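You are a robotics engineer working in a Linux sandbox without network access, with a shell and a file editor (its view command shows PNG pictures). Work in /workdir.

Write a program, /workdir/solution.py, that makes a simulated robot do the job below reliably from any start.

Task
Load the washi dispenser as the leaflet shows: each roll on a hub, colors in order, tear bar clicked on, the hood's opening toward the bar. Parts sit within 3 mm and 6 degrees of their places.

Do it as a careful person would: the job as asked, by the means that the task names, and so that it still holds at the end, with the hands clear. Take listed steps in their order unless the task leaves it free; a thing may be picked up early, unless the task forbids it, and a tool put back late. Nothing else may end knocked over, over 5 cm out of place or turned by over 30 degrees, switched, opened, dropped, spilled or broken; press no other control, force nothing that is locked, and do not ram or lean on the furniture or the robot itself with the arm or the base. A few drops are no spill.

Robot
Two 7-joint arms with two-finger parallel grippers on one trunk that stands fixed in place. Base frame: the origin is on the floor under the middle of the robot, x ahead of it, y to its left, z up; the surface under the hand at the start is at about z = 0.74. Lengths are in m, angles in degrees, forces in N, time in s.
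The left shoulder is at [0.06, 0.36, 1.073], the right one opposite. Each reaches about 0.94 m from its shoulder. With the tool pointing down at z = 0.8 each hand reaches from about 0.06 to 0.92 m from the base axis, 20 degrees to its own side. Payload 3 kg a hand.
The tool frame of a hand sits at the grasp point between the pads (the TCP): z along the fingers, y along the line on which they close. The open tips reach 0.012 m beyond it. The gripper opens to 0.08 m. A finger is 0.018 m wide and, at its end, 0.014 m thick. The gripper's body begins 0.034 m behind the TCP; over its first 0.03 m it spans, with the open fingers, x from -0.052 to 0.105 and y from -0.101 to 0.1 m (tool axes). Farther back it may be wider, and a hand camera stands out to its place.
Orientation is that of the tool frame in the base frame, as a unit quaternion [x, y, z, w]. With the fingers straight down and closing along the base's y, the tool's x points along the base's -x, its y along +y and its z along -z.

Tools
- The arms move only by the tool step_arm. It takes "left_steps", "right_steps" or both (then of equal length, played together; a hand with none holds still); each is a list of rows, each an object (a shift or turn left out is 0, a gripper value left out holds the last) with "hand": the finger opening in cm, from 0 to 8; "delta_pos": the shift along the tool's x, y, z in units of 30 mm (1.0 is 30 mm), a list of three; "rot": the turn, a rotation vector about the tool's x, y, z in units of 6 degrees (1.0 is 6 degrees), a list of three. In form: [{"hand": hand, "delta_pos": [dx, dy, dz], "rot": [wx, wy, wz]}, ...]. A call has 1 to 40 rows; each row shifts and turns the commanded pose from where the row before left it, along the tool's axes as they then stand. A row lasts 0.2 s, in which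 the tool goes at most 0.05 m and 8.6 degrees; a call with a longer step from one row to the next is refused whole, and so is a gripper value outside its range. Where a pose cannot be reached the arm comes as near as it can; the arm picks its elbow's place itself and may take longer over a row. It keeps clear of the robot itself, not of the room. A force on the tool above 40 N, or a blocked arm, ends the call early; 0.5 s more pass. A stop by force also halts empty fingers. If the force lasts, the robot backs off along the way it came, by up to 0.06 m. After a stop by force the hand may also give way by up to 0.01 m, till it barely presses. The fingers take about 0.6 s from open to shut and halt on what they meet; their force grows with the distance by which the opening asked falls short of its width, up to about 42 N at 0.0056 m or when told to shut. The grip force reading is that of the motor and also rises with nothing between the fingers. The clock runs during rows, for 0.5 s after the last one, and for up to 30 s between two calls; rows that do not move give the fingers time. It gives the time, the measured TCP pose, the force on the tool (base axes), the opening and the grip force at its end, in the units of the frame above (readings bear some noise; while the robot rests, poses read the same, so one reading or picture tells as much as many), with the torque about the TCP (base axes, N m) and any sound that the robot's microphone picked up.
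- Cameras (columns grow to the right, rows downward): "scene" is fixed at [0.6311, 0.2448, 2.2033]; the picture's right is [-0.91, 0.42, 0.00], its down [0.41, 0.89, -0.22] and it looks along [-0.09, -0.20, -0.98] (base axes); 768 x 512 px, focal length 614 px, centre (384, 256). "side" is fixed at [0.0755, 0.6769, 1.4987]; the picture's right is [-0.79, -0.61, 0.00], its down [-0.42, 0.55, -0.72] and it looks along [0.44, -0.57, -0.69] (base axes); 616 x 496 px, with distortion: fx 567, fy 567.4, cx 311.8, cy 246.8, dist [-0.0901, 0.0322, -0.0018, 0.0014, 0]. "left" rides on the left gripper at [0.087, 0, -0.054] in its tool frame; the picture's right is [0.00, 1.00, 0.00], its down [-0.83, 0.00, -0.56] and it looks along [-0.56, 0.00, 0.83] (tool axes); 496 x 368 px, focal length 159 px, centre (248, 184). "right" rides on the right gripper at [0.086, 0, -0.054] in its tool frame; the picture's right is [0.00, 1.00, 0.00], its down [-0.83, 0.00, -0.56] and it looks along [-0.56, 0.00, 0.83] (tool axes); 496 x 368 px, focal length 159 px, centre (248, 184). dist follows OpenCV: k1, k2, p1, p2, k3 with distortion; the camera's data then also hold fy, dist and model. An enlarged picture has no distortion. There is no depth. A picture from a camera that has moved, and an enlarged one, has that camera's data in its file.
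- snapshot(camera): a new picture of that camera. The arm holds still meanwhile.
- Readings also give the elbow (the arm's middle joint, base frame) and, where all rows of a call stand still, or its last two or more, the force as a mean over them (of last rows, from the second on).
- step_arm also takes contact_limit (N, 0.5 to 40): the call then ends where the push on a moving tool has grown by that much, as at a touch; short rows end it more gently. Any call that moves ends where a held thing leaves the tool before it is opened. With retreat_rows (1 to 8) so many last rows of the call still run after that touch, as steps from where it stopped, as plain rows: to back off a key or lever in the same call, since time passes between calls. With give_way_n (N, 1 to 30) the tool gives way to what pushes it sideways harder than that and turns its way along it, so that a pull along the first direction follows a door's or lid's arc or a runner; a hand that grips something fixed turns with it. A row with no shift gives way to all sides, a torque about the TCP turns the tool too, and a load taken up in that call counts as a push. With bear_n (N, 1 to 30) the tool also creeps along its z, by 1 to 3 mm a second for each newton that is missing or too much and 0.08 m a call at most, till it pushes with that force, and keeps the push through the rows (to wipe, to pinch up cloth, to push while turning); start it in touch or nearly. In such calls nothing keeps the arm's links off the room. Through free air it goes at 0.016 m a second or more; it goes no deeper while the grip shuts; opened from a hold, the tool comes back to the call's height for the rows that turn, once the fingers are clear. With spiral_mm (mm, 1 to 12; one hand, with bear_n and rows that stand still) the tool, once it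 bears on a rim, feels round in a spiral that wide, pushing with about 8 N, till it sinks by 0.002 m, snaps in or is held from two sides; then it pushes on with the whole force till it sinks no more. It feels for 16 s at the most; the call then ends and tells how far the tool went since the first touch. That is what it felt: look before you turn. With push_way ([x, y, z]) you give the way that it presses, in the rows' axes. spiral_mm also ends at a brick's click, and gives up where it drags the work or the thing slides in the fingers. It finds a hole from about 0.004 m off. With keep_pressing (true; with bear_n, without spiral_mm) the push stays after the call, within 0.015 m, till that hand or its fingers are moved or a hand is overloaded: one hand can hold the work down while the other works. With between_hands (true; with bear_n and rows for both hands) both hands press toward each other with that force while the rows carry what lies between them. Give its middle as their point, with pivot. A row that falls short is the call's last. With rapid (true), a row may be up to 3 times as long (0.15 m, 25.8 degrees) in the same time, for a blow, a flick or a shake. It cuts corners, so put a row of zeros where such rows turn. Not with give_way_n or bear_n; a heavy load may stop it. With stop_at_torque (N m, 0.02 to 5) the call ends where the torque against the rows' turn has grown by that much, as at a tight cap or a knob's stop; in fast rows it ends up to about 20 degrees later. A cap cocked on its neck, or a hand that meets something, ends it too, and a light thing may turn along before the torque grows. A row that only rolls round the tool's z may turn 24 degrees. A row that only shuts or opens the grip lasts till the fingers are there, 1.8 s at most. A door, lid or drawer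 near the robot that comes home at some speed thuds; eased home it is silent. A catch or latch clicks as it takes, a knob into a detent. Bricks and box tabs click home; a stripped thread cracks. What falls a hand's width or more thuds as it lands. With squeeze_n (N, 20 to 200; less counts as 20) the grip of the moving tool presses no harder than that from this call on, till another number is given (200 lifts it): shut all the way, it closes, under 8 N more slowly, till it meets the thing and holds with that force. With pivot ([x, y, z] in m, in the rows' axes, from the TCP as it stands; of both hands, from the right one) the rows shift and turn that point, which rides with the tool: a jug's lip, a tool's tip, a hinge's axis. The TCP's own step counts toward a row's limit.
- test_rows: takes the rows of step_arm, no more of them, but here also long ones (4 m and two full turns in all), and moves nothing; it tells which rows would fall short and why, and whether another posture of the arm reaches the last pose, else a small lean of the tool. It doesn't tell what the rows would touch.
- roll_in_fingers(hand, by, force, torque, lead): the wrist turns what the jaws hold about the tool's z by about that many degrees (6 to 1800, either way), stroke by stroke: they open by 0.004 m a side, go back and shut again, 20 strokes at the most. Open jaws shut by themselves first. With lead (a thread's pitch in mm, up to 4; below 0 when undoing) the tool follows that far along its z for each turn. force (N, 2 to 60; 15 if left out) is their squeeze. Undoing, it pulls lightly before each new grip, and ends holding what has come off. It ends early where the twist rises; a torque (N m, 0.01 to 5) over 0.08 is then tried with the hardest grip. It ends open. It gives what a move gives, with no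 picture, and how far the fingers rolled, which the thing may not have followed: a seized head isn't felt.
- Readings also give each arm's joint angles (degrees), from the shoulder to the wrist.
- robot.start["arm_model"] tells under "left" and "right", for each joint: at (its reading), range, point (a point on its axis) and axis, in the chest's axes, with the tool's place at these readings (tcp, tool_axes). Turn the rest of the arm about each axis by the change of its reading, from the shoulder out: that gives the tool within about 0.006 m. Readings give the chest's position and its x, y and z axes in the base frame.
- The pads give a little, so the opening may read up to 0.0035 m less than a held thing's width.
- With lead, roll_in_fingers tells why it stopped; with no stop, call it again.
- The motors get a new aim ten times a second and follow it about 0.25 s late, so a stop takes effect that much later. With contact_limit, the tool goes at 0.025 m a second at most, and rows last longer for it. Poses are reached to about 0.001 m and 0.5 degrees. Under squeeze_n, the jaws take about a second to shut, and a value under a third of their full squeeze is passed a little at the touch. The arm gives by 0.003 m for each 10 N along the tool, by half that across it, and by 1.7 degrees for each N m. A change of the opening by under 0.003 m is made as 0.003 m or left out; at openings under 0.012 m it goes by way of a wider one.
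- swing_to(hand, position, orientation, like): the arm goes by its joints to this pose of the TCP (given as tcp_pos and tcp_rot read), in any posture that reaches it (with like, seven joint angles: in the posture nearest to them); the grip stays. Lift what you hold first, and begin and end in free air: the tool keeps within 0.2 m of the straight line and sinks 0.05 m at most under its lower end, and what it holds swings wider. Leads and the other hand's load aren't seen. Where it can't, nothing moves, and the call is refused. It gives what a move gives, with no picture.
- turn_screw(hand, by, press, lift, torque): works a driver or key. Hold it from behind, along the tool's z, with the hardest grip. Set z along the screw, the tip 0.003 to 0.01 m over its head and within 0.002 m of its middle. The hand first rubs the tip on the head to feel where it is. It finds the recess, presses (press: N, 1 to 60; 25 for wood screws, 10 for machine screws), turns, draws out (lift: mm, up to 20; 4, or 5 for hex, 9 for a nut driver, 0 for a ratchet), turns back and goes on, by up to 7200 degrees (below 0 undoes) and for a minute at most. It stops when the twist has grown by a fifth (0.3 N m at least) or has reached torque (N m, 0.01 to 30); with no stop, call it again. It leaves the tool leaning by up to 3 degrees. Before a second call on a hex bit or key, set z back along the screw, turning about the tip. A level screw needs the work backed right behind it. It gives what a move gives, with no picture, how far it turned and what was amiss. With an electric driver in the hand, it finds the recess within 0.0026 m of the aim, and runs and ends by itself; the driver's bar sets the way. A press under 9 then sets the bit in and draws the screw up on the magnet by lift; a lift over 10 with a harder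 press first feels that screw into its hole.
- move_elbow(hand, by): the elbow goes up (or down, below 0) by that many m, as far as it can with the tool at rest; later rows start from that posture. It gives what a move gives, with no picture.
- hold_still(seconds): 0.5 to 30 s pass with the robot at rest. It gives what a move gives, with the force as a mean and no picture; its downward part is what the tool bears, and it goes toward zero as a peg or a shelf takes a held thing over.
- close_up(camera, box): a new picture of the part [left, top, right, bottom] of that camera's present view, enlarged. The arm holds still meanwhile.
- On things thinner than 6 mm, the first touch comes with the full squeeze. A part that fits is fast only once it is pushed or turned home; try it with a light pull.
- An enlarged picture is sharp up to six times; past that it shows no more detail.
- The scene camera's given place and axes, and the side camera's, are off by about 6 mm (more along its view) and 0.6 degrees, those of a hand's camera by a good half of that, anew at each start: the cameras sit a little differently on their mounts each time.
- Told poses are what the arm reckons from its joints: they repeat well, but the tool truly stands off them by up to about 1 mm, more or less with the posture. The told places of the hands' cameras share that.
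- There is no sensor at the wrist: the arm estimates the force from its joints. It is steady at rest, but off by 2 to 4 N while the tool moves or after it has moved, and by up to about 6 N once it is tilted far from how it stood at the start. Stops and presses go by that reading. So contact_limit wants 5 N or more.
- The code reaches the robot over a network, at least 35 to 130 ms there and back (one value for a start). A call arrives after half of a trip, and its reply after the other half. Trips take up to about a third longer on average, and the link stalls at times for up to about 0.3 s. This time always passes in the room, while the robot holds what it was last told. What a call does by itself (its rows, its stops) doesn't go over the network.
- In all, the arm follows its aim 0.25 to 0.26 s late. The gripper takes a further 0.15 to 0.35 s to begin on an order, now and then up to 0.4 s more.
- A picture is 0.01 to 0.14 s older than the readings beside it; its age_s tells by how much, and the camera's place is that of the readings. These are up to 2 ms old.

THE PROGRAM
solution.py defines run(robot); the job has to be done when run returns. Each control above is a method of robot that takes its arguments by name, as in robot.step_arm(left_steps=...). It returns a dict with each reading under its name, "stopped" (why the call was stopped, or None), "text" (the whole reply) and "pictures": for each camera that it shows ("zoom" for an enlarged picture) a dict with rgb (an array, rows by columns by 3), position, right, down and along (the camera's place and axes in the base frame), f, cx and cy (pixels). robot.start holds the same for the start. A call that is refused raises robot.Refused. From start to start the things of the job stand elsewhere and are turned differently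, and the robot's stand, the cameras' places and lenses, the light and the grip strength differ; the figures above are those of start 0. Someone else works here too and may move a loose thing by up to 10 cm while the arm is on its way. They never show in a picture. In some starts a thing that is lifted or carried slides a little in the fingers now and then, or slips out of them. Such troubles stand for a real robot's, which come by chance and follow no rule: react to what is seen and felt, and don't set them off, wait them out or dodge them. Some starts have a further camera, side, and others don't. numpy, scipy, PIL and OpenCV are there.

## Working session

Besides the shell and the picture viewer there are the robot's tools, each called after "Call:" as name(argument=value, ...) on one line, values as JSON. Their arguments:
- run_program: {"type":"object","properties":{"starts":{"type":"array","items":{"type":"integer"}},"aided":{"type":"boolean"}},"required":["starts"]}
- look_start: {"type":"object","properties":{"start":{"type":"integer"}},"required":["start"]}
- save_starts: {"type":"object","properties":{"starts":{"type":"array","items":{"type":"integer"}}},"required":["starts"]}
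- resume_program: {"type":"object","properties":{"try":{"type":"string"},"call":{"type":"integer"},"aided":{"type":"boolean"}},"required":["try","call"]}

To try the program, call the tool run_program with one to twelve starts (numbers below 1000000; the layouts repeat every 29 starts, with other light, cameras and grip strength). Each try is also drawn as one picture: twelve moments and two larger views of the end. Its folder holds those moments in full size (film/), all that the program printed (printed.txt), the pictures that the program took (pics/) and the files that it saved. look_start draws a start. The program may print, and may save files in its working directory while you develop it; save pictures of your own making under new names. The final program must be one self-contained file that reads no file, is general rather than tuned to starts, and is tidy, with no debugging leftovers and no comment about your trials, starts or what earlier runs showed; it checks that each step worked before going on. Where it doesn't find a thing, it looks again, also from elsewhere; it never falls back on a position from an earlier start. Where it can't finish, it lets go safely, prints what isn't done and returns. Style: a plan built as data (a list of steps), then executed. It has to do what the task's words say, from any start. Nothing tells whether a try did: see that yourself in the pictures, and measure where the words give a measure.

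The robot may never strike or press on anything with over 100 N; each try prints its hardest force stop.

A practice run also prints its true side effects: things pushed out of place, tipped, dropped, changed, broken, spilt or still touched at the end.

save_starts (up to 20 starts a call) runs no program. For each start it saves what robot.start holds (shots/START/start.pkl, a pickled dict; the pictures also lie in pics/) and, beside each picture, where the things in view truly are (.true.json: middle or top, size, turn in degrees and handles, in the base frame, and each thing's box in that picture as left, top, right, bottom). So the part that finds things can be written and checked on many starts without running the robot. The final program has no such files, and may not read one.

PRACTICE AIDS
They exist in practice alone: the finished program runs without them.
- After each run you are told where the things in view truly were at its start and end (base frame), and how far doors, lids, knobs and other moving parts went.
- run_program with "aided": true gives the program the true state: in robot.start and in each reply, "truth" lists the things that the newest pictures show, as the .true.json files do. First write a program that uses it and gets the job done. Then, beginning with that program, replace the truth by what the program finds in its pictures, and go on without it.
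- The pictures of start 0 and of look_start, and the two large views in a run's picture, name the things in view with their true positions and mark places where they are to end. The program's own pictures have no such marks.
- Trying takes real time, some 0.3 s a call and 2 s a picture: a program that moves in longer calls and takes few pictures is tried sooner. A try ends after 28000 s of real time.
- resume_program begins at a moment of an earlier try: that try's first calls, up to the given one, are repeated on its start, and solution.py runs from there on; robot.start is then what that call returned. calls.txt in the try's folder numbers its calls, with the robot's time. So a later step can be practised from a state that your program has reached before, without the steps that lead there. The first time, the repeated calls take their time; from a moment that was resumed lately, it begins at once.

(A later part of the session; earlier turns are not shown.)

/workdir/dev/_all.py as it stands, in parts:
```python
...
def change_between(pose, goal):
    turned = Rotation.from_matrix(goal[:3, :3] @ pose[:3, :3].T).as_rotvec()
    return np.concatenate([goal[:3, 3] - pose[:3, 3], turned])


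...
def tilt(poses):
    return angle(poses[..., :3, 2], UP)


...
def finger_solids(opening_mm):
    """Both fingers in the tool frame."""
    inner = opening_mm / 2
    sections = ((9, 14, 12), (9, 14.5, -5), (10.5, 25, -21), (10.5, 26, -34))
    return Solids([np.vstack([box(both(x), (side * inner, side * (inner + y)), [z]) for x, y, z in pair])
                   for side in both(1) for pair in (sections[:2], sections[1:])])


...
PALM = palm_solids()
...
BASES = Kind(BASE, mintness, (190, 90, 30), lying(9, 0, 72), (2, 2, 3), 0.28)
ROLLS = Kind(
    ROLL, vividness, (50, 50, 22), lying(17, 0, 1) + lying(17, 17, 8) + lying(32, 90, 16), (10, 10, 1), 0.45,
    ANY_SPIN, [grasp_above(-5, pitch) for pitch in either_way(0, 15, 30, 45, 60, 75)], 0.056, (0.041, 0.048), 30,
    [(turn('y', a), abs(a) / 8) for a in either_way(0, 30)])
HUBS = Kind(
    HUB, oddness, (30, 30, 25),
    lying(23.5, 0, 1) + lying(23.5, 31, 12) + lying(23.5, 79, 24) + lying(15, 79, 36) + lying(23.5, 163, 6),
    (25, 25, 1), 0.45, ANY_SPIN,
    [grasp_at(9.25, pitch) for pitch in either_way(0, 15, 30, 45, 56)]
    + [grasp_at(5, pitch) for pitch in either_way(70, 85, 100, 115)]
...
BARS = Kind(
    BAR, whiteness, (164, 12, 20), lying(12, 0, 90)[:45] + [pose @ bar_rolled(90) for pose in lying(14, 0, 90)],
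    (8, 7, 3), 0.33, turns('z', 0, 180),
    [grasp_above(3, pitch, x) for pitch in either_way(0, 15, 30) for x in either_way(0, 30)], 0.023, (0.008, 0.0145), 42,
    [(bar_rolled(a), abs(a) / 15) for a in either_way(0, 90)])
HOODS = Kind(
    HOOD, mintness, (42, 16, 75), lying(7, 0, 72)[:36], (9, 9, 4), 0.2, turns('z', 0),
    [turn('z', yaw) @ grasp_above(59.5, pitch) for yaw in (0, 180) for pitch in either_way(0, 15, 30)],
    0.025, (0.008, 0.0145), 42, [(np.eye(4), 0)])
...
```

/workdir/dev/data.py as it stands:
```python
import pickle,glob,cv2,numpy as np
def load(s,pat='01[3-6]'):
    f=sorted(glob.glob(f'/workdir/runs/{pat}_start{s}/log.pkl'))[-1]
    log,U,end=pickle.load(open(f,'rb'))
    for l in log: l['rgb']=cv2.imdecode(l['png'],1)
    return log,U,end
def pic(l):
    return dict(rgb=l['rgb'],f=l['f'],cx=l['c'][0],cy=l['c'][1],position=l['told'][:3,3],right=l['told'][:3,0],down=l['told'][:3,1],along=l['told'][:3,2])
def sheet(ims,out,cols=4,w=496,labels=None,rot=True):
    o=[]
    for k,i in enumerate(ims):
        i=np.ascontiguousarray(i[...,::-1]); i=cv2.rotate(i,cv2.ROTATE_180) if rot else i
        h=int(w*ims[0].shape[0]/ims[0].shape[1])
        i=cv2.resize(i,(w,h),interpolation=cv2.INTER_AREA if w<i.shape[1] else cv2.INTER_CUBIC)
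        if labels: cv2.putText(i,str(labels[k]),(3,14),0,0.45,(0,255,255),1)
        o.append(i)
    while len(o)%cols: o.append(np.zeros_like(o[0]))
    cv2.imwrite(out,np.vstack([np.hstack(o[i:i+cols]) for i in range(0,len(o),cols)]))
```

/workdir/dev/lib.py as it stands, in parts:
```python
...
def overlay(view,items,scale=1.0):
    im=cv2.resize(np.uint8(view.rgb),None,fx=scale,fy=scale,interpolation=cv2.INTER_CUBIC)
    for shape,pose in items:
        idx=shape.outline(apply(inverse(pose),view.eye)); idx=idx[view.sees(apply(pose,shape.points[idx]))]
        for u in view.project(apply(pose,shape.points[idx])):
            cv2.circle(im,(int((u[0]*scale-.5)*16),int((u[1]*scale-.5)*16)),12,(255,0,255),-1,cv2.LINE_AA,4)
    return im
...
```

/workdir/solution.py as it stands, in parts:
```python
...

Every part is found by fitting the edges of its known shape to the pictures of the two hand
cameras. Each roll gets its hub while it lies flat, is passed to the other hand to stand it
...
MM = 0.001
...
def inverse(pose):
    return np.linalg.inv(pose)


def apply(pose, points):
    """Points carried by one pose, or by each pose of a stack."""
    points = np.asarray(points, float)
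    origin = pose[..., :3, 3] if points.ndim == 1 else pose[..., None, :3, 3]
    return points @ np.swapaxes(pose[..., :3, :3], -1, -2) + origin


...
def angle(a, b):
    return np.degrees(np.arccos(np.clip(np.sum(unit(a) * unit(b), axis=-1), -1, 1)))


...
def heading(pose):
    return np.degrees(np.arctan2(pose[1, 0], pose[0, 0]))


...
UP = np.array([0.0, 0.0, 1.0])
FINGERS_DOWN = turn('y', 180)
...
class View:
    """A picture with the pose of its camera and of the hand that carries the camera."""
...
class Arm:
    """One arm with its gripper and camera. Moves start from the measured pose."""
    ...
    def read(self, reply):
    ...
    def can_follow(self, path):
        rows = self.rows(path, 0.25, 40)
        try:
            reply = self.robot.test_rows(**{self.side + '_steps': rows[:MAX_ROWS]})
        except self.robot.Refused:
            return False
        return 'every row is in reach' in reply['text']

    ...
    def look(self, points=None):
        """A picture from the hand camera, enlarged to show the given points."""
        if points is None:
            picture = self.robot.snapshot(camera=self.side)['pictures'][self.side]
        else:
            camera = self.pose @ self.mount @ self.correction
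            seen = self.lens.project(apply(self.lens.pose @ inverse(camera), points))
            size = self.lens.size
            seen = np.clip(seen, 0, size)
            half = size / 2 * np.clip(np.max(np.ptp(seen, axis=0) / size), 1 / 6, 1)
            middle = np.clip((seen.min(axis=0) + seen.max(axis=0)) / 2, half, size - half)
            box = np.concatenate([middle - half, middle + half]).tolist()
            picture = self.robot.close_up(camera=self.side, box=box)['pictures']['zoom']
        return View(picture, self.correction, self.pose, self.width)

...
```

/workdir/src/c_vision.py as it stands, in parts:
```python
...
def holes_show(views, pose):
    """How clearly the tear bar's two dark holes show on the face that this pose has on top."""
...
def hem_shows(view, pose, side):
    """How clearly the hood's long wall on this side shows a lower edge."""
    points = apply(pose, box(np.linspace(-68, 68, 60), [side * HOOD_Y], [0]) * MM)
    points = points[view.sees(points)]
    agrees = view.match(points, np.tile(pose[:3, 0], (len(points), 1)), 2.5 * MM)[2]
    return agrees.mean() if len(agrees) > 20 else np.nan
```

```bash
        needed = min(0.015, gap(arm.pose) - 2 * MM, gap(goal) - 2 * MM)
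        routes = [(path, arm.poses_along(path, 0.02, 8.0)) for path in self.routes(arm, goal)]
        for path, poses in sorted(routes, key=lambda route: np.sum(arm.strain(route[1]) > 6)):
            if all(gap(pose) >= needed for pose in poses) and arm.can_follow([*path, *then]):
                return arm.move(*path, opening=opening)
        self.mishaps.append(goal)
        raise Trouble(f'the {arm.side} arm has no way to its goal')

    def park(self, arm):
        if apart(arm.pose, arm.rest)[0] > 0.02:
            self.travel(arm, arm.rest, alone=False)

    def go_and_see(self, arm, target, yaw):
        """Brings a hand camera to where it looks down on the target, as nearly along this yaw as it can."""
        options = box(range(-90, 91, 15), either_way(0, 12, 24), either_way(0, 15))
        views = np.array([tool_at(target, yaw + turned, pitch) @ turn('x', roll) for turned, pitch, roll in options])
        distances = np.array([0.11, 0.15, 0.2])
        tools = np.concatenate([views @ shift(0.02, 0, -distance) for distance in distances])
        costs = np.add.outer(distances / 0.04, (options[:, 0] / 25) ** 2).ravel()
        costs[apply(tools, finger_solids(80).corners)[..., 2].min(axis=-1) < BOARD_Z + 0.09] = np.inf
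        _, i = self.easiest(arm, tools, 0.08, self.obstacles(), costs)
        if i is None:
            raise Trouble(f'the {arm.side} arm has no place to look from')
        self.travel(arm, tools[i], 0.08)
E
cat > src/g_finding.py <<'E'


# ---------------------------------------------------------------- finding things

STATIONS = [(0.0, 0.2, 0.29, 0, 8), (-0.05, 0.3, 0.26, -60, 0), (-0.03, 0.18, 0.24, 45, 0)]


def find_board(bench):
    """Finds the board from where the hands are, else from higher up."""
    guesses = shift(0.55, 0, BOARD_Z) @ turns('z', *np.arange(-105, -74, 1.5))
    for x in (None, 0.45, 0.62):
        if x is not None:
            for arm in bench.arms:
                arm.move(raised(arm.pose, 0.05), tool_at([x, arm.sign * 0.22, TABLE_Z + 0.38]))
        fit = best_fit(BOARD, [bench.look(arm, None) for arm in bench.arms], guesses, 0.28,
                       stiffness((50, 50, 5), (0.5, 0.5, 10)), tries=2)
        if fit.share > 0.15:
            bench.board = on_board(fit.pose)
            return
    raise Trouble('the board is not in sight')


def read_leaflet(bench):
    """Finds the leaflet behind the board and takes the order of the colours from its view from above."""
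    arm = bench.arms[0]
    standing = [bench.board @ shift(0, 0.21, z * MM) @ turn('z', yaw) @ turn('x', 60)
                for yaw in range(-16, 17, 2) for z in (-10, -5, 0)]
    for aside, back in ((0.03, 0.02), (0.1, 0.06), (-0.04, 0.06)):
        bench.travel(arm, tool_at(bench.board[:3, 3] + [-back, aside, 0.25], 0, -12), 0.08)
        view = bench.look(arm, apply(bench.board, box(both(270), (110, 310), (-9, 200)) * MM))
        fit = best_fit(LEAFLET, [view], standing, 0.12, stiffness((50, 50, 6), (2, 2, 10)), tries=6)
        if fit.share > 0.22:
            view = bench.look(arm, apply(fit.pose, box((5, 195), (0, 95), [0]) * MM))
            for roll, printed in zip(bench.rolls, printed_hues(view, fit.pose)):
                roll.hue = printed
            bench.leaflet = fit.pose
            return
    raise Trouble('the leaflet is not in sight')


def printed_hues(view, leaflet):
    """The hues of the rolls in the leaflet's view from above, from the first bay to the last."""
    def colour(us, vs):
        return view.colours(apply(leaflet, box(us, vs, [0]) * MM)).mean(axis=0)

    paper, plate = colour((8, 10, 12), range(25, 65, 4)), colour(range(40, 160, 4), (27, 29))
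    readings = [np.array([colour(u + offset + np.linspace(-4, 4, 5), np.linspace(40, 63, 15))
                          for u in 50.5 + 24.73 * np.arange(BAY_COUNT)]) for offset in range(-10, 11)]
    stripes = max(readings, key=lambda colours: np.linalg.norm(unit(colours) - unit(plate), axis=1).sum())
    return [hue(stripe[None] / paper) for stripe in stripes]


def calibrate_camera(bench, arm):
    """Learns how a hand camera sits on its mount by looking at the base from several sides."""
    line = bench.base.middle() - arm.shoulder
    sightings, rough = [], bench.base.pose
    for yaw in np.degrees(np.arctan2(line[1], line[0])) + arm.sign * np.array([75, 0, -75, -150]):
        bench.go_and_see(arm, bench.base.middle() + 0.02 * UP, yaw)
        view = bench.look(arm, apply(rough, box(both(85), both(55), (0, 45)) * MM), bench.base)
        fit = best_fit(BASE, [view], [raised(rough, z * MM) for z in range(-8, 9, 4)], 0.022, stiffness(20, 3), tries=3)
        if fit.share > BASES.least_share:
            sightings.append((view.pose, fit.pose))
    if len(sightings) < 3:
        raise Trouble(f'the {arm.side} camera did not find the base again')
    arm.correction, pose = calibrate(sightings)
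    arm.calibrated = True
    bench.place_base(pose)


def recognise(kind, views, fit):
    """Tells apart the looks that one kind of part can have: (shape, fit)."""
    if kind is ROLLS:
        upward = fit.pose if fit.pose[2, 2] > 0 else fit.pose @ turn('x', 180)
        poses = [upward, upward @ turn('x', 180)] if tilt(upward) > 60 else [upward]
        looks = [(shape, refine(shape, views, pose, stiffness(1, 3), 1.5 * MM))
                 for shape in (ROLL, ROLL_WITH_HUB_UP, ROLL_ON_HUB) for pose in poses]
        return max(looks, key=lambda look: look[1].share)
    if kind is BARS:
        fits = [strongest(search(BAR, views, fit.pose @ bar_rolled(a + flip), 2, (6, 2, 1)) for flip in (0, 180))
                for a in (0, 90)]
        level, on_side = sorted(fits, key=lambda fit: -abs(fit.pose[2, 2]))
        return BAR, level if holes_show(views, level.pose) > 0.2 else on_side
    return kind.shape, fit


def seeds(bench, kind, overview, count):
    """Where something like this kind of part shows among what isn't known yet: (strength, place) each."""
    arm, view = overview
    length, width, height = kind.patch
    chart = Chart(view, [bench.board[0, 3], bench.board[1, 3] + arm.sign * 0.22, TABLE_Z + height * MM], 0.28, 2 * MM)
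    rays = chart.points.reshape(-1, 3) - view.eye
    ground = view.eye + rays * (BOARD_Z - view.eye[2]) / rays[:, 2:]
    known = [(shape.solids, pose) for shape, pose in bench.things([]) if shape is not BOARD]
    unexplained = cv2.erode(np.uint8(view.sees(ground, known)).reshape(chart.shown.shape), np.ones((5, 5)))
    local, sheet = (apply(inverse(pose), chart.points) for pose in (bench.board, bench.leaflet))
    allowed = (np.abs(local[..., 1]) < 0.26) & (arm.sign * local[..., 0] < 0.02) & chart.shown
    allowed &= (sheet[..., 2] > 0) | (np.abs(sheet[..., 0]) > 0.21)
    return spots(chart, kind.likeness(chart.rgb / table_colour(chart)) * unexplained, allowed, length, width, count)


def scan(bench, parts, overviews, former):
    """Looks closely at likely places, one after another, until these parts of one kind are found."""
    kind, missing = parts[0].kind, list(parts)
    places = [(np.inf, place) for place in former]
    places += [seed for overview in overviews for seed in seeds(bench, kind, overview, len(parts) + 3)]

    def taken(place):
        return any(part.pose is not None and np.linalg.norm((part.middle() - place)[:2]) < 0.022
                   for part in bench.parts if part.kind is kind or (kind is HUBS and part.shape is ROLL_WITH_HUB_UP))

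    for strength, place in sorted(places, key=lambda seed: -seed[0]):
        if not missing or strength < 0.03:
            break
        if taken(place):
            continue
        nearest = bench.arms[int(place[1] < bench.board[1, 3])]
        guesses = shift(*place[:2]) @ np.array(kind.guesses)
        around = apply(guesses[0], kind.shape.middle) + box(*[both(0.75 * kind.shape.radius + 0.012)] * 3)
        views = [bench.look(arm, around) for arm in (bench.arms if kind in (BARS, HOODS) else [nearest])]
        if kind is BASES:
            fit = best_fit(BASE, views, np.concatenate([raised(guesses, z * MM) for z in (-4, 4)]), 0.035,
                           stiffness(20, 3))
        else:
            fit = best_fit(kind.shape, views, guesses, 0.022)
            fit = strongest([fit, search(kind.shape, views, fit.pose, 6, kind.doubt)])
        shape, fit = recognise(kind, views, fit)
        if fit.share > kind.least_share and not taken(apply(fit.pose, shape.middle)):
            part = missing.pop(0)
            part.shape, part.pose = shape, fit.pose
            if kind is ROLLS:
                part.seen_hue = roll_hue(views[0], fit.pose)


def roll_hue(view, pose):
    points = np.vstack([ring(20, z) for z in both(8.05)] + [ring(23.05, z) for z in (-4, 0, 4)])
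    points = apply(pose, points * MM)
    return hue(view.colours(points[view.sees(points, [(ROLL.solids, pose)])]))


def sort_rolls(rolls):
    """Hands what was seen of the loose rolls to the bays whose colours they match."""
    seen = [(roll.pose, roll.shape, roll.seen_hue) for roll in rolls if roll.pose is not None]
    misfits = wrap(np.subtract.outer([roll.hue for roll in rolls], [sighting[2] for sighting in seen])) ** 2
    for roll in rolls:
        roll.pose = None
    for i, j in zip(*linear_sum_assignment(misfits)):
        rolls[i].pose, rolls[i].shape, rolls[i].seen_hue = seen[j]
        if len(seen) == len(rolls):
            rolls[i].hue = rolls[i].seen_hue


def overlook(bench):
    """Takes both hands to the next pair of stations; gives each camera's view of its half of the board."""
    ahead, aside, height, yaw, pitch = STATIONS[bench.surveys % len(STATIONS)]
    x, y = bench.board[:2, 3]
    for arm in sorted(bench.arms, key=lambda arm: arm.sign * (arm.pose[1, 3] - y)):
        station = tool_at([x + ahead, y + arm.sign * aside, TABLE_Z + height], arm.sign * yaw, pitch)
        bench.travel(arm, station, None if arm.load else 0.08, alone=False)
    halves = [box(x + np.array(both(0.24)), y + arm.sign * np.array([-0.06, 0.5]), [BOARD_Z]) for arm in bench.arms]
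    overviews = [(arm, bench.look(arm, half, *bench.parts)) for arm, half in zip(bench.arms, halves)]
    if all(arm.calibrated for arm in bench.arms):
        bench.board = on_board(refine(BOARD, [view for _, view in overviews], bench.board, FLAT, 8 * MM).pose)
    return overviews


def survey(bench, kinds=(BASES, ROLLS, HOODS, BARS, HUBS)):
    """Finds afresh every part of these kinds that is not in a hand, from as many stations as it takes."""
    loose = [part for part in bench.parts if part.kind in kinds and not part.mounted and part not in bench.loads()]
    former = {kind: [part.middle() for part in loose if part.kind is kind and part.pose is not None] for kind in kinds}

    def missing(kind):
        parts = [part for part in loose if part.kind is kind and part.pose is None]
        if kind is HUBS:
            wanted = sum(roll.shape is ROLL for roll in bench.rolls)
            return parts[:max(wanted - sum(hub.pose is not None for hub in bench.hubs), 0)]
        return parts

    for attempt in range(len(STATIONS)):
        overviews = overlook(bench)
        if attempt == 0:
            for part in loose:
                part.pose = None
        for kind in kinds:
            if missing(kind):
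                scan(bench, missing(kind), overviews, former[kind])
            if kind is BASES and bench.base.pose is not None:
                bench.place_base(bench.base.pose)
            if kind is ROLLS:
                sort_rolls([part for part in loose if part.kind is ROLLS])
        if not any(missing(kind) for kind in kinds):
            break
        bench.surveys += 1
    if bench.base.pose is None:
        raise Trouble('the base is not in sight')
    bench.up_to_date = HUBS in kinds


def inspect(bench, arm, part, earlier=(), millimetres=6):
    """Measures a part from where the hand is, together with earlier views of it."""
    view = bench.look(arm, part.shape.surroundings(part.pose, (millimetres + 3) * MM), part)
    fit = search(part.shape, [*earlier, view], part.pose, millimetres, part.kind.doubt)
    if refine(part.shape, [view], fit.pose, stiffness(0.3, 0.3), MM).share < 0.8 * part.kind.least_share:
        raise Trouble(f'the {part.name} is not where it was')
    part.pose = fit.pose
    return view


def examine(bench, arm, part):
    """Looks at a long part from both sides, to tell how it lies; gives the views."""
    views = []
    for side in both(90):
        bench.go_and_see(arm, part.middle(), heading(part.pose) + side)
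        views.append(bench.look(arm, part.shape.surroundings(part.pose, 0.012), part))
    _, fit = recognise(part.kind, views, search(part.shape, views, part.pose, 8, part.kind.doubt))
    if fit.share < part.kind.least_share:
        raise Trouble(f'the {part.name} is not where it was')
    part.pose = fit.pose
    if part.kind is HOODS:
        open_side, closed_side = (np.nanmean([hem_shows(view, fit.pose, side) for view in views]) for side in both(1))
        if open_side > closed_side:
            part.pose = fit.pose @ turn('z', 180)
    return views
E
python - <<'E'
p='/workdir/src/e_parts.py'; s=open(p).read()
s=s.replace("    hue: float = 0.0\n","    hue: float = 0.0            # of a roll: the colour that its bay asks for\n    seen_hue: float = 0.0\n")
open(p,'w').write(s)
p='/workdir/src/d_arm.py'; s=open(p).read()
s=s.replace("        self.correction = np.eye(4)\n","        self.correction, self.calibrated = np.eye(4), False\n")
open(p,'w').write(s)
p='/workdir/src/c_vision.py'; s=open(p).read()
s=s.replace("(strength, pose) each","(strength, place) each")
s=s.replace('''        best = np.argmax([response[cell] for response in responses])
        found.append((strength[cell], shift(*chart.points[cell][:2]) @ turn('z', headings[best])))
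''','''        found.append((strength[cell], chart.points[cell]))
''')
open(p,'w').write(s)
E
cat > src/h_handling.py <<'E'


# ---------------------------------------------------------------- handling

EASY = 9.0


def holds(arm, kind):
    return kind.widths[0] < arm.width < kind.widths[1]


def take(bench, choice, sequel, grasps, earlier=()):
    """Picks a part up, after measuring it from close by."""
    part, arm, kind = choice.part, choice.arm, choice.part.kind
    for _ in range(4):
        tool = part.pose @ choice.spin @ choice.grasp
        bench.travel(arm, hover(tool), kind.opening, then=[tool])
        inspect(bench, arm, part, earlier)
        choice = bench.choose([part], [arm], grasps, sequel, near=arm.pose)
        if choice is None:
            return False
        tool = part.pose @ choice.spin @ choice.grasp
        distance, turned = apart(hover(tool), arm.pose)
        if distance < 0.012 and turned < 10:
            break
    else:
        raise Trouble(f'the {part.name} looks different each time')
    arm.settle(hover(tool, 0.025))
    if arm.feel(tool) > 2.5 * MM:
        raise Trouble(f'the fingers met something on the way to the {part.name}')
    arm.settle(tool, 0.6 * MM)
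    arm.grip(0, kind.squeeze)
    if not holds(arm, kind):
        raise Trouble(f'the fingers missed the {part.name}')
    arm.load, arm.grasp, part.mounted = part, choice.grasp, False
    if part.shape is ROLL_WITH_HUB_UP:
        part.shape = ROLL_ON_HUB
    arm.move(hover(arm.pose))
    return True


def measure_load(bench, arm, view=None):
    """Finds how the part now sits between the pads, where it may have slid or turned."""
    part = arm.load
    if not holds(arm, part.kind):
        raise Trouble(f'the {part.name} has left the fingers')
    view = view or bench.look(arm, part.shape.surroundings(part.pose, 0.01), part)
    held = inverse(arm.grasp)
    rough = search(part.shape, [view], part.pose, 6, (3, 12, 1), arm.pose).pose
    slid = moved(held, change_between(held, inverse(arm.pose) @ rough) * [1, 0, 1, 0, 1, 0])
    belief = stiffness((1.5, 0.3, 1.5), (1.5, 3, 0.5), arm.pose)
    fit = strongest(refine(part.shape, [view], arm.pose @ start, belief) for start in (held, slid))
    if fit.share < 0.7 * part.kind.least_share:
        raise Trouble(f'the {part.name} does not sit in the fingers as it should')
    part.pose, arm.grasp = fit.pose, inverse(fit.pose) @ arm.pose


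def let_go(arm, opening):
    """Opens the fingers and draws them up and away."""
    arm.load = arm.grasp = None
    arm.grip(opening)
    arm.move(hover(arm.pose))


def resting_places(bench, part):
    """Poses in which a part could be set down on the board, and their costs."""
    points, spot_costs = bench.free_spots(part)
    corners, poses, costs = part.kind.shape.solids.corners, [], []
    for rest, rest_cost in part.kind.rests:
        height = BOARD_Z - apply(rest, corners)[:, 2].min()
        for point, cost in zip(points, spot_costs):
            poses.append(shift(*point[:2], height) @ turns('z', *range(0, 360, 15)) @ rest)
            costs.append(np.full(len(poses[-1]), cost + rest_cost))
    poses, costs = np.concatenate(poses), np.concatenate(costs)
    bounds = part.kind.shape.bulk.corners
    inside = bench.margin_on_board(apply(poses, bounds)).min(axis=-1) > 0.006
    return poses[inside], costs[inside]


def resting_place(bench, arm, part, grasp, places):
    """The best of these places for a part held so: (cost, pose)."""
    poses, costs = places
    tools, obstacles = poses @ grasp, bench.obstacles(part)

    def crowding(i):
        gap = gap_to(obstacles, part.shape.bulk, poses[i]) / MM
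        return bench.crowding(tools[i], part.kind.opening, obstacles) + 3 * ramp(gap, 25, 6) if gap > 6 else np.inf

    cost, i = lightest(costs + bench.effort(arm, tools, part.kind.opening), crowding)
    return cost, None if i is None else poses[i]


def set_down(bench, arm):
    """Lays what a hand holds on a free spot of the board."""
    part = arm.load
    _, place = resting_place(bench, arm, part, arm.grasp, resting_places(bench, part))
    if place is None:
        raise Trouble(f'there is no place for the {part.name}')
    bench.travel(arm, hover(place @ arm.grasp), then=[place @ arm.grasp])
    measure_load(bench, arm)
    arm.settle(hover(place @ arm.grasp, 0.02))
    if arm.feel(raised(place @ arm.grasp, -0.3 * MM)) > 5 * MM:
        raise Trouble(f'the {part.name} met something on its way down')
    if part.shape is ROLL_ON_HUB:
        part.shape = ROLL_WITH_HUB_UP
    part.set_downs += 1
    let_go(arm, part.kind.opening)
    if part.shape.turned:
        settled = min(part.kind.guesses, key=lambda pose: angle(pose[:3, 2], part.pose[:3, 2]))
        part.pose[:3, :3] = settled[:3, :3]
    inspect(bench, arm, part, millimetres=10)


def ferry(bench, parts, earlier=()):
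    """Moves one of these parts to where it lies well and both hands can get at it."""
    grasps, places = parts[0].kind.grasps, resting_places(bench, parts[0])

    def sequel(arm, grasp):
        return resting_place(bench, arm, parts[0], grasp, places)[0]

    choice = bench.choose(parts, bench.arms, grasps, sequel)
    if choice is None or not take(bench, choice, sequel, grasps, earlier):
        raise Trouble(f'no hand can get at the {parts[0].name}')
    set_down(bench, choice.arm)


def hand_over(bench, giver, grasp):
    """Passes a part to the other hand, which takes it with this grasp. The two hands meet in a V."""
    part, taker, opening = giver.load, bench.other(giver), giver.load.kind.opening + 0.005
    backs = -giver.grasp[:3, 2], -grasp[:3, 2]
    up, left = unit(backs[0] + backs[1]), giver.sign * unit(backs[0] - backs[1])
    meeting = shift(*part.shape.middle)
    meeting[:3, :3] = np.column_stack([np.cross(left, up), left, up])
    points, spot_costs = bench.free_spots(part)
    options = box(range(len(points)), (0.12, 0.16), either_way(0, 15, 30))
    poses = np.array([shift(*points[int(i)] + height * UP) @ turn('z', yaw) for i, height, yaw in options])
    poses, waiting = poses @ inverse(meeting), grasp @ shift(z=-0.06)
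    costs = spot_costs[options[:, 0].astype(int)] / 2 + options[:, 1] / 0.04 + (options[:, 2] / 30) ** 2
    obstacles, holds_at = bench.obstacles(part), ((giver, giver.grasp), (taker, grasp), (taker, waiting))
    _, i = lightest(costs + sum(arm.strain(poses @ hold) for arm, hold in holds_at),
                    lambda i: sum(bench.crowding(poses[i] @ hold, opening, obstacles) for _, hold in holds_at))
    if i is None:
        raise Trouble('the hands have no place to meet')
    bench.travel(giver, poses[i] @ giver.grasp)
    measure_load(bench, giver)
    bench.travel(taker, part.pose @ waiting, opening, then=[part.pose @ grasp], alone=False)
    view = bench.look(taker, part.shape.surroundings(part.pose, 0.008), part)
    fit = refine(part.shape, [view], part.pose, stiffness(1.5, 0.7), 3 * MM)
    if fit.share < 0.7 * part.kind.least_share:
        raise Trouble(f'the other hand does not see the {part.name}')
    taker.settle(fit.pose @ grasp @ shift(z=-0.04))
    if taker.feel(fit.pose @ grasp) > 3 * MM:
        raise Trouble('the hands met too early')
    taker.settle(fit.pose @ grasp, 0.6 * MM)
    taker.grip(0, part.kind.squeeze)
    if not holds(taker, part.kind):
        raise Trouble(f'the other hand missed the {part.name}')
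    taker.load, taker.grasp, giver.load, giver.grasp = part, grasp, None, None
    giver.grip(opening)
    giver.move(giver.pose @ shift(z=-0.08))
    return taker


def line_up(bench, arm, fixture, seat, height):
    """Brings the load to this height over its seat, seeing both in one picture; gives the seat's pose."""
    part, place = arm.load, fixture.pose
    for _ in range(3):
        points = np.vstack([part.shape.surroundings(pose, 0.012) for pose in (part.pose, place @ seat)])
        view = bench.look(arm, points, part, fixture)
        others = view.blockers
        view.blockers = others + [(fixture.shape.solids, place)]
        measure_load(bench, arm, view)
        view.blockers = others + [(part.shape.solids, part.pose)]
        belief = stiffness((3, 3, 1), (0.3, 0.3, 1))
        fit = strongest([refine(fixture.shape, [view], place, belief),
                         best_fit(fixture.shape, [view], place @ turns('z', -2, 0, 2), 0.008, belief, tries=2)])
        if fit.share < 0.8 * fixture.kind.least_share:
            raise Trouble(f'the {fixture.name} is not where it was')
        place = fit.pose
        goal = raised(place @ seat @ arm.grasp, height)
        if bench.crowding(place @ seat @ arm.grasp, arm.width, bench.obstacles(part, fixture, *bench.rolls)) == np.inf:
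            raise Trouble(f'the {part.name} has turned too far in the fingers')
        near = apart(arm.pose, goal)[0] < 3 * MM
        arm.settle(goal)
        if near:
            break
    if fixture is bench.base:
        bench.place_base(place)
    return place @ seat


def lower(bench, arm, fixture, seat, height, stages, tolerance):
    """Lowers the load into its seat through these shifts, and lines it up again whenever it is stopped."""
    start = raised(fixture.pose @ seat @ arm.grasp, height + 0.02)
    bench.travel(arm, start, then=[fixture.pose @ seat @ arm.grasp])
    for _ in range(3):
        goal = line_up(bench, arm, fixture, seat, height) @ arm.grasp
        above, axes = arm.pose, turn('z', heading(fixture.pose))
        if all(arm.feel(shift(*apply(axes, stage) * MM) @ goal) < tolerance for stage in stages):
            return goal
        arm.move(above)
    raise Trouble(f'the {arm.load.name} does not go into its place')


def confirm_mounted(bench, arm, part):
    """Checks from close by that a part sits in its place on the base."""
    place = bench.base.pose @ part.seat
    view = bench.look(arm, part.shape.surroundings(place, 0.02), part, bench.base)
    others = view.blockers
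    view.blockers = others + [(part.shape.solids, place)]
    base = refine(BASE, [view], bench.base.pose, stiffness((3, 3, 1), (0.3, 0.3, 1)), 3 * MM).pose
    view.blockers = others + [(BASE.solids, base)]
    place = base @ part.seat
    fit = strongest([refine(part.shape, [view], place, stiffness(2, 2)), search(part.shape, [view], place, 4, (3, 3, 3))])
    part.pose = fit.pose
    distance = np.linalg.norm(apply(fit.pose, part.shape.middle) - apply(place, part.shape.middle))
    if fit.share < 0.7 * part.kind.least_share or distance > 2.5 * MM or angle(fit.pose[:3, 2], place[:3, 2]) > 5:
        raise Trouble(f'the {part.name} does not sit in its place')
    part.mounted = True
    bench.place_base(base)
E
cat > src/i_job.py <<'E'


# ---------------------------------------------------------------- the job

def require(*parts):
    for part in parts:
        if part.pose is None:
            raise Trouble(f'the {part.name} is not in sight')


def worth_taking(choice):
    """An awkward grasp is used only when moving the part has not made it easier."""
    return choice is not None and (choice.cost < EASY or choice.part.set_downs > 0)


def seat_cost(bench, arm, part, seats, grasp):
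    """The best of these seats on the base for a part held so: (cost, index)."""
    tools = bench.base.pose @ np.array(seats) @ grasp
    return bench.easiest(arm, tools, part.kind.widths[1], bench.obstacles(part, bench.base, *bench.rolls))


def hub_seats(grasp):
    """Poses of a hub in its roll's frame: on the board, or as deep as the fingertips allow."""
    tips = apply(grasp, finger_solids(34).corners)[:, 2].min()
    return shift(z=max(6.8 * MM, 9.6 * MM - tips)) @ ANY_SPIN


def insert_hub(bench, roll):
    """Lays the roll flat within reach and lowers a hub into it."""
    hubs = [hub for hub in bench.hubs if hub.pose is not None]
    require(roll, *(hubs or bench.hubs))
    grasps = [grasp for grasp in HUBS.grasps if angle(grasp[:3, 2], -UP) < 60]

    def seating(arm, grasp):
        return bench.easiest(arm, roll.pose @ hub_seats(grasp) @ grasp, HUBS.opening, bench.obstacles(roll, arm.load))

    def sequel(arm, grasp):
        return seating(arm, grasp)[0]

    if tilt(roll.pose) > 5 or (roll.set_downs == 0 and max(sequel(arm, grasp_at(9.25)) for arm in bench.arms) > 4):
        return ferry(bench, [roll])
    choice = bench.choose(hubs, bench.arms, grasps, sequel)
    if not worth_taking(choice):
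        return ferry(bench, hubs)
    if not take(bench, choice, sequel, grasps):
        return
    arm, hub = choice.arm, choice.part
    seat = hub_seats(arm.grasp)[seating(arm, arm.grasp)[1]]
    lower(bench, arm, roll, seat, 0.02, [(0, 0, 0)], 3 * MM)
    hub.pose, roll.shape = None, ROLL_WITH_HUB_UP
    let_go(arm, HUBS.opening)
    view = inspect(bench, arm, roll)
    roll.shape, fit = recognise(ROLLS, [view], Fit(roll.pose, 0, 0))
    if roll.shape is ROLL:
        raise Trouble(f'the hub is not in {roll.name}')


def hang_roll(bench, roll):
    """Takes a roll with its hub, stands it on edge in the other hand and lowers it into its bay."""
    require(roll)
    grasps = [ROLL_FROM_ABOVE, ROLL_ON_EDGE]

    def sequel(arm, grasp):
        return seat_cost(bench, bench.other(arm) if grasp is ROLL_FROM_ABOVE else arm, roll, [roll.seat], ROLL_ON_EDGE)[0]

    choice = bench.choose([roll], bench.arms, grasps, sequel)
    if not worth_taking(choice):
        return ferry(bench, [roll])
    if not take(bench, choice, sequel, grasps):
        return
    arm = choice.arm
    if arm.grasp is ROLL_FROM_ABOVE:
        arm = hand_over(bench, arm, ROLL_ON_EDGE)
    lower(bench, arm, bench.base, roll.seat, 0.036, [(-1.1, 0, 19), (0.3, 0, 17), (0.3, 0, 0.3)], 1.5 * MM)
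    let_go(arm, 0.052)
    confirm_mounted(bench, arm, roll)


def nearest_arm(bench, part):
    return min(bench.arms, key=lambda arm: np.linalg.norm(arm.shoulder - part.middle()))


def turn_bar_over(bench, bar, views):
    """Gives a bar that lies on its side or back a quarter turn by passing it to the other hand."""
    def sequel(arm, grasp):
        return 0.0

    choice = bench.choose([bar], bench.arms, BAR_BY_ITS_FACES, sequel)
    if choice is None or not take(bench, choice, sequel, BAR_BY_ITS_FACES, views):
        raise Trouble('no hand can get at the tear bar')
    held = choice.arm.grasp
    face = bar_rolled(90 if held[2, 2] > 0.5 else 0)
    taker = hand_over(bench, choice.arm, face @ grasp_above(3, 0, -held[0, 3] / MM))
    set_down(bench, taker)


def click_bar(bench, bar):
    """Sets the tear bar on its two pegs and presses it home."""
    require(bar)
    views = examine(bench, nearest_arm(bench, bar), bar)
    if tilt(bar.pose) > 45:
        return turn_bar_over(bench, bar, views)
    seats = bar.seat @ BARS.spins

    def sequel(arm, grasp):
        return seat_cost(bench, arm, bar, seats, grasp)[0]

    choice = bench.choose([bar], bench.arms, [BAR_FROM_ABOVE], sequel)
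    if not worth_taking(choice):
        return ferry(bench, [bar], views)
    if not take(bench, choice, sequel, [BAR_FROM_ABOVE], views):
        return
    arm = choice.arm
    goal = lower(bench, arm, bench.base, seats[seat_cost(bench, arm, bar, seats, arm.grasp)[1]], 0.012,
                 [(0, 0, 0)], 5 * MM)
    arm.feel(raised(goal, -0.012), force=32, step=0.001)
    print('PRESS', arm.text)
    arm.move(goal)
    let_go(arm, 0.0155)
    confirm_mounted(bench, arm, bar)


def put_hood_on(bench, hood):
    """Lowers the hood over the rolls, its opening toward the tear bar."""
    require(hood)
    views = examine(bench, nearest_arm(bench, hood), hood)

    def sequel(arm, grasp):
        return seat_cost(bench, arm, hood, [hood.seat], grasp)[0]

    choice = bench.choose([hood], bench.arms, HOODS.grasps, sequel)
    if not worth_taking(choice):
        return ferry(bench, [hood], views)
    if not take(bench, choice, sequel, HOODS.grasps, views):
        return
    lower(bench, choice.arm, bench.base, hood.seat, 0.06, [(0, 0, 12), (0, 0, -0.5)], 2.5 * MM)
    let_go(choice.arm, HOODS.opening)
    confirm_mounted(bench, choice.arm, hood)


def empty_hands(bench):
    """Sets down what an interrupted step left in a hand."""
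    for arm in bench.arms:
        if arm.load and arm.load.shape is ROLL_ON_HUB and angle(arm.grasp[:3, 2], -UP) > 65:
            arm = hand_over(bench, arm, ROLL_FROM_ABOVE)
        if arm.load:
            set_down(bench, arm)


def withdraw(bench):
    """After a mishap: notes it, frees empty fingers and draws the hands back."""
    bench.up_to_date = False
    for arm in sorted(bench.arms, key=lambda arm: arm.load is not None):
        if arm.load and not holds(arm, arm.load.kind):
            arm.load = arm.grasp = None
        if arm.pose[2, 3] < TABLE_Z + 0.22:
            bench.mishaps.append(arm.pose)
            if not arm.load:
                arm.grip(min(arm.width + 0.006, 0.08))
            high = arm.pose[2, 3] > TABLE_Z + 0.11
            arm.send(arm.rows([arm.pose @ shift(z=-0.06) if high else hover(arm.pose, 0.07)], 0.02, 6.0))


Step = collections.namedtuple('Step', 'name action done')


def make_plan(bench):
    def step(name, action, subject, done):
        return Step(name, lambda: action(bench, *subject), done)

    def mounting(name, action, part):
        return step(name, action, [part], lambda: part.mounted)

    def calibrated():
        return all(arm.calibrated for arm in bench.arms)

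    plan = [step('find the board', find_board, [], lambda: bench.board is not None),
            step('read the leaflet', read_leaflet, [], lambda: bench.leaflet is not None),
            step('calibrate the hand cameras', calibrate_cameras, [], calibrated),
            step('find the parts', survey, [], lambda: bench.up_to_date),
            step('empty the hands', empty_hands, [], lambda: not bench.loads())]
    for roll in bench.rolls:
        plan += [step(f'put a hub into {roll.name}', insert_hub, [roll], lambda roll=roll: roll.shape is not ROLL),
                 mounting(f'hang {roll.name} in its bay', hang_roll, roll)]
    return plan + [mounting('click the tear bar on', click_bar, bench.bar),
                   mounting('put the hood on', put_hood_on, bench.hood)]


def calibrate_cameras(bench):
    survey(bench, [BASES])
    for arm in bench.arms:
        if not arm.calibrated:
            calibrate_camera(bench, arm)


def execute(bench, plan, refused, most_tries=9):
    """Always works on the first step that is not done; stops when one of them has been tried too often."""
    tries = collections.Counter()
    while step := next((step for step in plan if not step.done()), None):
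        tries[step.name] += 1
        if tries[step.name] > (4 * most_tries if step.name == 'find the parts' else most_tries):
            return
        try:
            step.action()
        except (Trouble, refused) as trouble:
            print(f'{step.name}: {trouble}')
            withdraw(bench)


def run(robot):
    bench = Bench(robot)
    plan = make_plan(bench)
    execute(bench, plan, robot.Refused)
    for arm in bench.arms:
        bench.park(arm)
    undone = [step.name for step in plan if not step.done()]
    print('Not done: ' + '; '.join(undone) if undone else 'The dispenser is loaded.')
E
cat dev/lib.py | head -5; python -c "
import sys; sys.path.insert(0,'dev')
import time; t=time.time()
from lib import *
print(time.time()-t, len(PALM.probes), len(finger_solids(44).probes), len(BASE.bulk.probes), len(LEAFLET.bulk.probes),len(PALM.corners))"
```

```text
import sys,time; sys.path.insert(0,'/workdir/dev')
import glob
_src=''.join(open(f).read() for f in sorted(glob.glob('/workdir/src/[a-z]_*.py')))
open('/workdir/dev/_all.py','w').write(_src)
from _all import *
0.8520052433013916 656 170 768 524 50
```

```bash
cd /workdir; df -h . | tail -1; ls runs/014_start2/pics | head -5; ls runs/014_start2; cat > dev/dbg.py <<'E'


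# ================================================================ development harness
import pickle, sys, time, traceback
_LOG, _VIEWS, _S = open('log.txt', 'w'), [], dict(depth=0, truth=[], t=0.0, calls=0)
_NAMES = {id(v): k for k, v in list(globals().items()) if isinstance(v, (Shape,))}
_SOL = {id(v.solids): k for k, v in list(globals().items()) if isinstance(v, Shape)}
def log(*a):
    print(f"{_S['t']:5.0f} c{_S['calls']:<3} v{len(_VIEWS):<3}", ' ' * _S['depth'], *a, file=_LOG, flush=True)
def _f(x, n=1): return '(' + ','.join(f'{v:.{n}f}' for v in np.ravel(x)) + ')'
def vs_truth(part):
    if part.pose is None: return f'{part.name}: none'
    key = {ROLLS: 'roll', HUBS: 'hub', BARS: 'bar', HOODS: 'hood', BASES: 'base'}[part.kind]
    m = apply(part.pose, part.kind.shape.middle)
    s = f'{part.name} {_NAMES[id(part.shape)]} {_f(m, 3)} t{tilt(part.pose):.0f}' + ('' if part.shape.turned else f' y{heading(part.pose):.1f}')
    T = [t for t in _S['truth'] if key in t['name']]
    if T:
        t = min(T, key=lambda t: np.linalg.norm(t['centre'] - m))
        s += f" err{_f((m - t['centre']) * 1000)} T{t['tilt']:.0f}" + ('' if part.shape.turned else f" Y{t['yaw']}")
    return s
class _Robot:
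    def __init__(s, r): s._r = r; s.start = r.start; s.Refused = r.Refused
    def __getattr__(s, n):
        def call(**k):
            rep = getattr(s._r, n)(**k); _S['calls'] += 1
            _S['t'] = rep.get('time_s', _S['t'])
            if n == 'close_up': _S['truth'] = rep.get('truth', []); _S['pic'] = rep['pictures']['zoom']
            if n == 'test_rows' and 'every row is in reach' not in rep['text']: log('test_rows:', rep['text'][:160].replace('\n', ' '))
            if rep.get('stopped'): log('STOP', rep['stopped'][:150])
            for line in rep.get('text', '').split('\n'):
                if 'heard' in line: log('SOUND', line[:100])
            return rep
        return call
_look = Arm.look
def _look2(self, points=None, blockers=()):
    v = _look(self, points, blockers); p = _S['pic']
    v.rec = dict(side=self.side, tool=self.pose, width=self.width, corr=self.correction, truth=_S['truth'], fits={},
                 who=[f.name for f in traceback.extract_stack()[-7:-1] if f.name not in ('w', 'look', '<listcomp>', '<lambda>', 'execute')][-2:],
                 blockers=[(_SOL[id(s)], q) for s, q in blockers if id(s) in _SOL], load=self.load and (_NAMES[id(self.load.shape)], self.load.pose),
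                 jpg=cv2.imencode('.jpg', p['rgb'][..., :3], [1, 97])[1], cam={k: p[k] for k in p if k != 'rgb'})
    _VIEWS.append(v.rec); return v
Arm.look = _look2
_refine = refine
def refine(shape, views, pose, belief, reach=2 * MM):
    f = _refine(shape, views, pose, belief, reach)
    for v in views:
        if hasattr(v, 'rec'):
            old = v.rec['fits'].get(_NAMES[id(shape)])
            if old is None or f.evidence > old[2]: v.rec['fits'][_NAMES[id(shape)]] = tuple(f)
    return f
def _shares(n=1): return ' '.join(f'{k}:{f[1]:.2f}' for r in _VIEWS[-n:] for k, f in r['fits'].items())
def _wrap(name, after=None, owner=None):
    fn = getattr(owner, name) if owner else globals()[name]
    def w(*a, **k):
        if after is None: log('>', name, *[x.name for x in a if isinstance(x, Part)], *[x.side for x in a if isinstance(x, Arm)])
        _S['depth'] += 1; t = time.process_time()
        try: r = fn(*a, **k)
        except Trouble as e:
            log('!', name, e, _shares()); raise
        finally: _S['depth'] -= 1
        if after: log(name, after(r, *a), *([f'[{time.process_time() - t:.0f}s]'] if time.process_time() - t > 3 else []))
        return r
    setattr(owner, name, w) if owner else globals().__setitem__(name, w)
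for _n in 'insert_hub hang_roll click_bar put_hood_on ferry hand_over set_down withdraw turn_bar_over empty_hands'.split(): _wrap(_n)
def _tool(p): return f"{_f(p[:3, 3], 3)} yaw{heading(p @ FINGERS_DOWN):.0f} lean{angle(p[:3, 2], -UP):.0f}"
_wrap('survey', lambda r, b, *a: ''.join('\n        ' + vs_truth(p) + (f' h{p.seen_hue:.0f}' if p.kind is ROLLS else '') for p in b.parts if p.pose is not None))
_wrap('read_leaflet', lambda r, b: f'{_shares(2)} {_f([x.hue for x in b.rolls], 0)}')
_wrap('calibrate_camera', lambda r, b, a: f'{a.side} {_shares(4)} {_f(change_between(np.eye(4), a.correction) * 1000)} {vs_truth(b.base)}')
_wrap('inspect', lambda r, b, a, p, *x: f'{_shares()} {vs_truth(p)}')
_wrap('examine', lambda r, b, a, p: f'{_shares(1)} {vs_truth(p)} ' + (_f([hem_shows(v, p.pose, s) for s in (-1, 1) for v in r], 2) if p.kind is HOODS else f'holes {holes_show(r, p.pose):.2f}'))
_wrap('measure_load', lambda r, b, a, *x: f'{_shares()} w{a.width * 1000:.1f} held{_f(inverse(a.grasp)[:3, 3] * 1000)} ax{_f(np.degrees(a.grasp[2, :3]), 0)} {vs_truth(a.load)}')
_wrap('line_up', lambda r, b, a, f, *x: f'{_shares()} {_f(r[:3, 3], 4)} {vs_truth(f)}')
_wrap('confirm_mounted', lambda r, b, a, p: f'{_shares()} {vs_truth(p)}')
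_wrap('choose', lambda r, *a: 'none' if r is None else f'{r.part.name} {r.arm.side} cost {r.cost:.1f} {_tool(r.part.pose @ r.spin @ r.grasp)}', Bench)
_wrap('feel', lambda r, a, *x: f'short {r * 1000:.1f}', Arm)
_run = run
def run(robot):
    try: _run(_Robot(robot))
    except Exception: log(traceback.format_exc()); print(traceback.format_exc()[-600:])
    finally:
        log('END cpu', round(time.process_time())); pickle.dump(_VIEWS, open('views.pkl', 'wb'))
E
cat > dev/build.sh <<'E'
#!/bin/sh
cd /workdir
if [ "$1" = final ]; then cat src/[a-z]_*.py > solution.py; else cat src/[a-z]_*.py dev/dbg.py > solution.py; fi
python -c "import ast;ast.parse(open('solution.py').read())" && wc -l solution.py
E
chmod +x dev/build.sh; dev/build.sh
cat > dev/views.py <<'E'
import sys; sys.path.insert(0,'/workdir/dev')
from lib import *
import lib,pickle,glob
def folder(run): 
    return sorted(glob.glob(f'/workdir/runs/{run}' if '_' in str(run) else f'/workdir/runs/*_start{run}'))[-1]
def load(run): return pickle.load(open(folder(run)+'/views.pkl','rb'))
def mk(r,skip=()):
    v=View(dict(r['cam'],rgb=cv2.imdecode(r['jpg'],1)),r['corr'],[(finger_solids(round(r['width']*1000)),r['tool']),(PALM,r['tool'])]+[(getattr(lib,n).solids,p) for n,p in r['blockers'] if n not in skip]); return v
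def show(items,out='/tmp/s.png',cols=3,w=496,over=True):
    ims=[];lab=[]
    for tag,r in items:
        v=mk(r); F=r['fits']
        rolls=[k for k in F if k.startswith('ROLL')]
        keep=[k for k in F if k not in rolls or k==max(rolls,key=lambda k:F[k][1])]
        ims.append(overlay(v,[(getattr(lib,k),F[k][0]) for k in keep] if over else [],w/496)); lab.append(f"{tag} {r['who'][-1]} "+' '.join(f'{k}:{F[k][1]:.2f}' for k in keep))
    data.sheet(ims,out,min(cols,len(ims)),w,lab)
if __name__=='__main__':
    V=load(sys.argv[1]); idx=[]
    for a in sys.argv[2:]:
        if a[0]=='-': continue
        idx+=list(range(int(a.split('-')[0]),int(a.split('-')[-1])+1))
    show([(i,V[i-1]) for i in idx],cols=2 if len(idx)<=4 else 3 if len(idx)<=9 else 4,w=744 if len(idx)<=4 else 496 if len(idx)<=9 else 400,over='-n' not in sys.argv)
E
```

```text
/dev/vda        252G  2.4G   79G   3% /
000_left.json
000_left.png
000_right.json
000_right.png
000_scene.json
calls.txt
film
film.png
log.pkl
pics
printed.txt
solution.py
1783 solution.py
```

Call:
run_program(starts=[4], aided=true)

```text
start 4: the program ran to its end; ended at 806 s after 617 calls; force stops 0; side effects: none; picture: runs/015_start4/film.png
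truly, at the start (base frame, m): dispenser base middle [0.568, -0.021, 0.773], turned -90.0 degrees; tape hub middle [0.654, -0.138, 0.763], turned 179.0 degrees; wide washi roll middle [0.471, -0.094, 0.757], turned -37.0 degrees; tape hub middle [0.515, -0.381, 0.763], turned 6.0 degrees; wide washi roll middle [0.393, 0.294, 0.754], turned 172.0 degrees; tape hub middle [0.455, -0.311, 0.763], turned -23.0 degrees; wide washi roll middle [0.566, 0.297, 0.757], turned -59.0 degrees; tape hub middle [0.555, -0.189, 0.763], turned 94.0 degrees; wide washi roll middle [0.472, 0.349, 0.757], turned 82.0 degrees; tape hub middle [0.581, -0.386, 0.763], turned 16.0 degrees; wide washi roll middle [0.666, 0.0, 0.757], turned -144.0 degrees; dispenser hood middle [0.678, 0.312, 0.784], turned -79.0 degrees; tear bar middle [0.579, -0.32, 0.762], turned -14.0 degrees; dispenser board middle [0.556, -0.021, 0.749], turned -90.0 degrees; dispenser leaflet middle [0.867, -0.073, 0.873], turned -83.0 degrees; burnisher middle [0.435, -0.69, 0.752], turned -86.0 degrees
truly, at the end (base frame, m): dispenser base middle [0.568, -0.021, 0.773], turned -88.0 degrees; tape hub middle [0.575, 0.011, 0.789], turned -178.0 degrees; wide washi roll middle [0.575, 0.043, 0.788], turned 2.0 degrees; tape hub middle [0.577, -0.053, 0.789], turned 1.0 degrees; wide washi roll middle [0.575, 0.011, 0.788], turned 2.0 degrees; tape hub middle [0.467, -0.28, 0.769], turned -11.0 degrees; wide washi roll middle [0.576, -0.021, 0.788], turned 1.0 degrees; tape hub middle [0.574, 0.043, 0.789], turned -178.0 degrees; wide washi roll middle [0.577, -0.053, 0.788], turned -179.0 degrees; tape hub middle [0.576, -0.021, 0.789], turned 2.0 degrees; wide washi roll middle [0.666, 0.0, 0.757], turned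 -144.0 degrees; dispenser hood middle [0.678, 0.312, 0.784], turned -79.0 degrees; tear bar middle [0.579, -0.32, 0.762], turned -14.0 degrees; burnisher middle [0.435, -0.69, 0.752], turned -86.0 degrees; caddy middle [0.585, -0.73, 0.757], turned -90.0 degrees
put a hub into roll 5: the left arm did not get where it was sent (stopped in row 1 (left hand): the held thing left the tool; the commanded pose is now the measured one)
put a hub into roll 5: no hand can get at the hub
put a hub into roll 5: no hand can get at the hub
put a hub into roll 5: no hand can get at the hub
put a hub into roll 5: the fingers missed the hub
put a hub into roll 5: no hand can get at the hub
put a hub into roll 5: the fingers missed the hub
put a hub into roll 5: no hand can get at the hub
put a hub into roll 5: the fingers missed the hub
Not done: put a hub into roll 5; hang roll 5 in its bay; click the tear bar on; put the hood on
```

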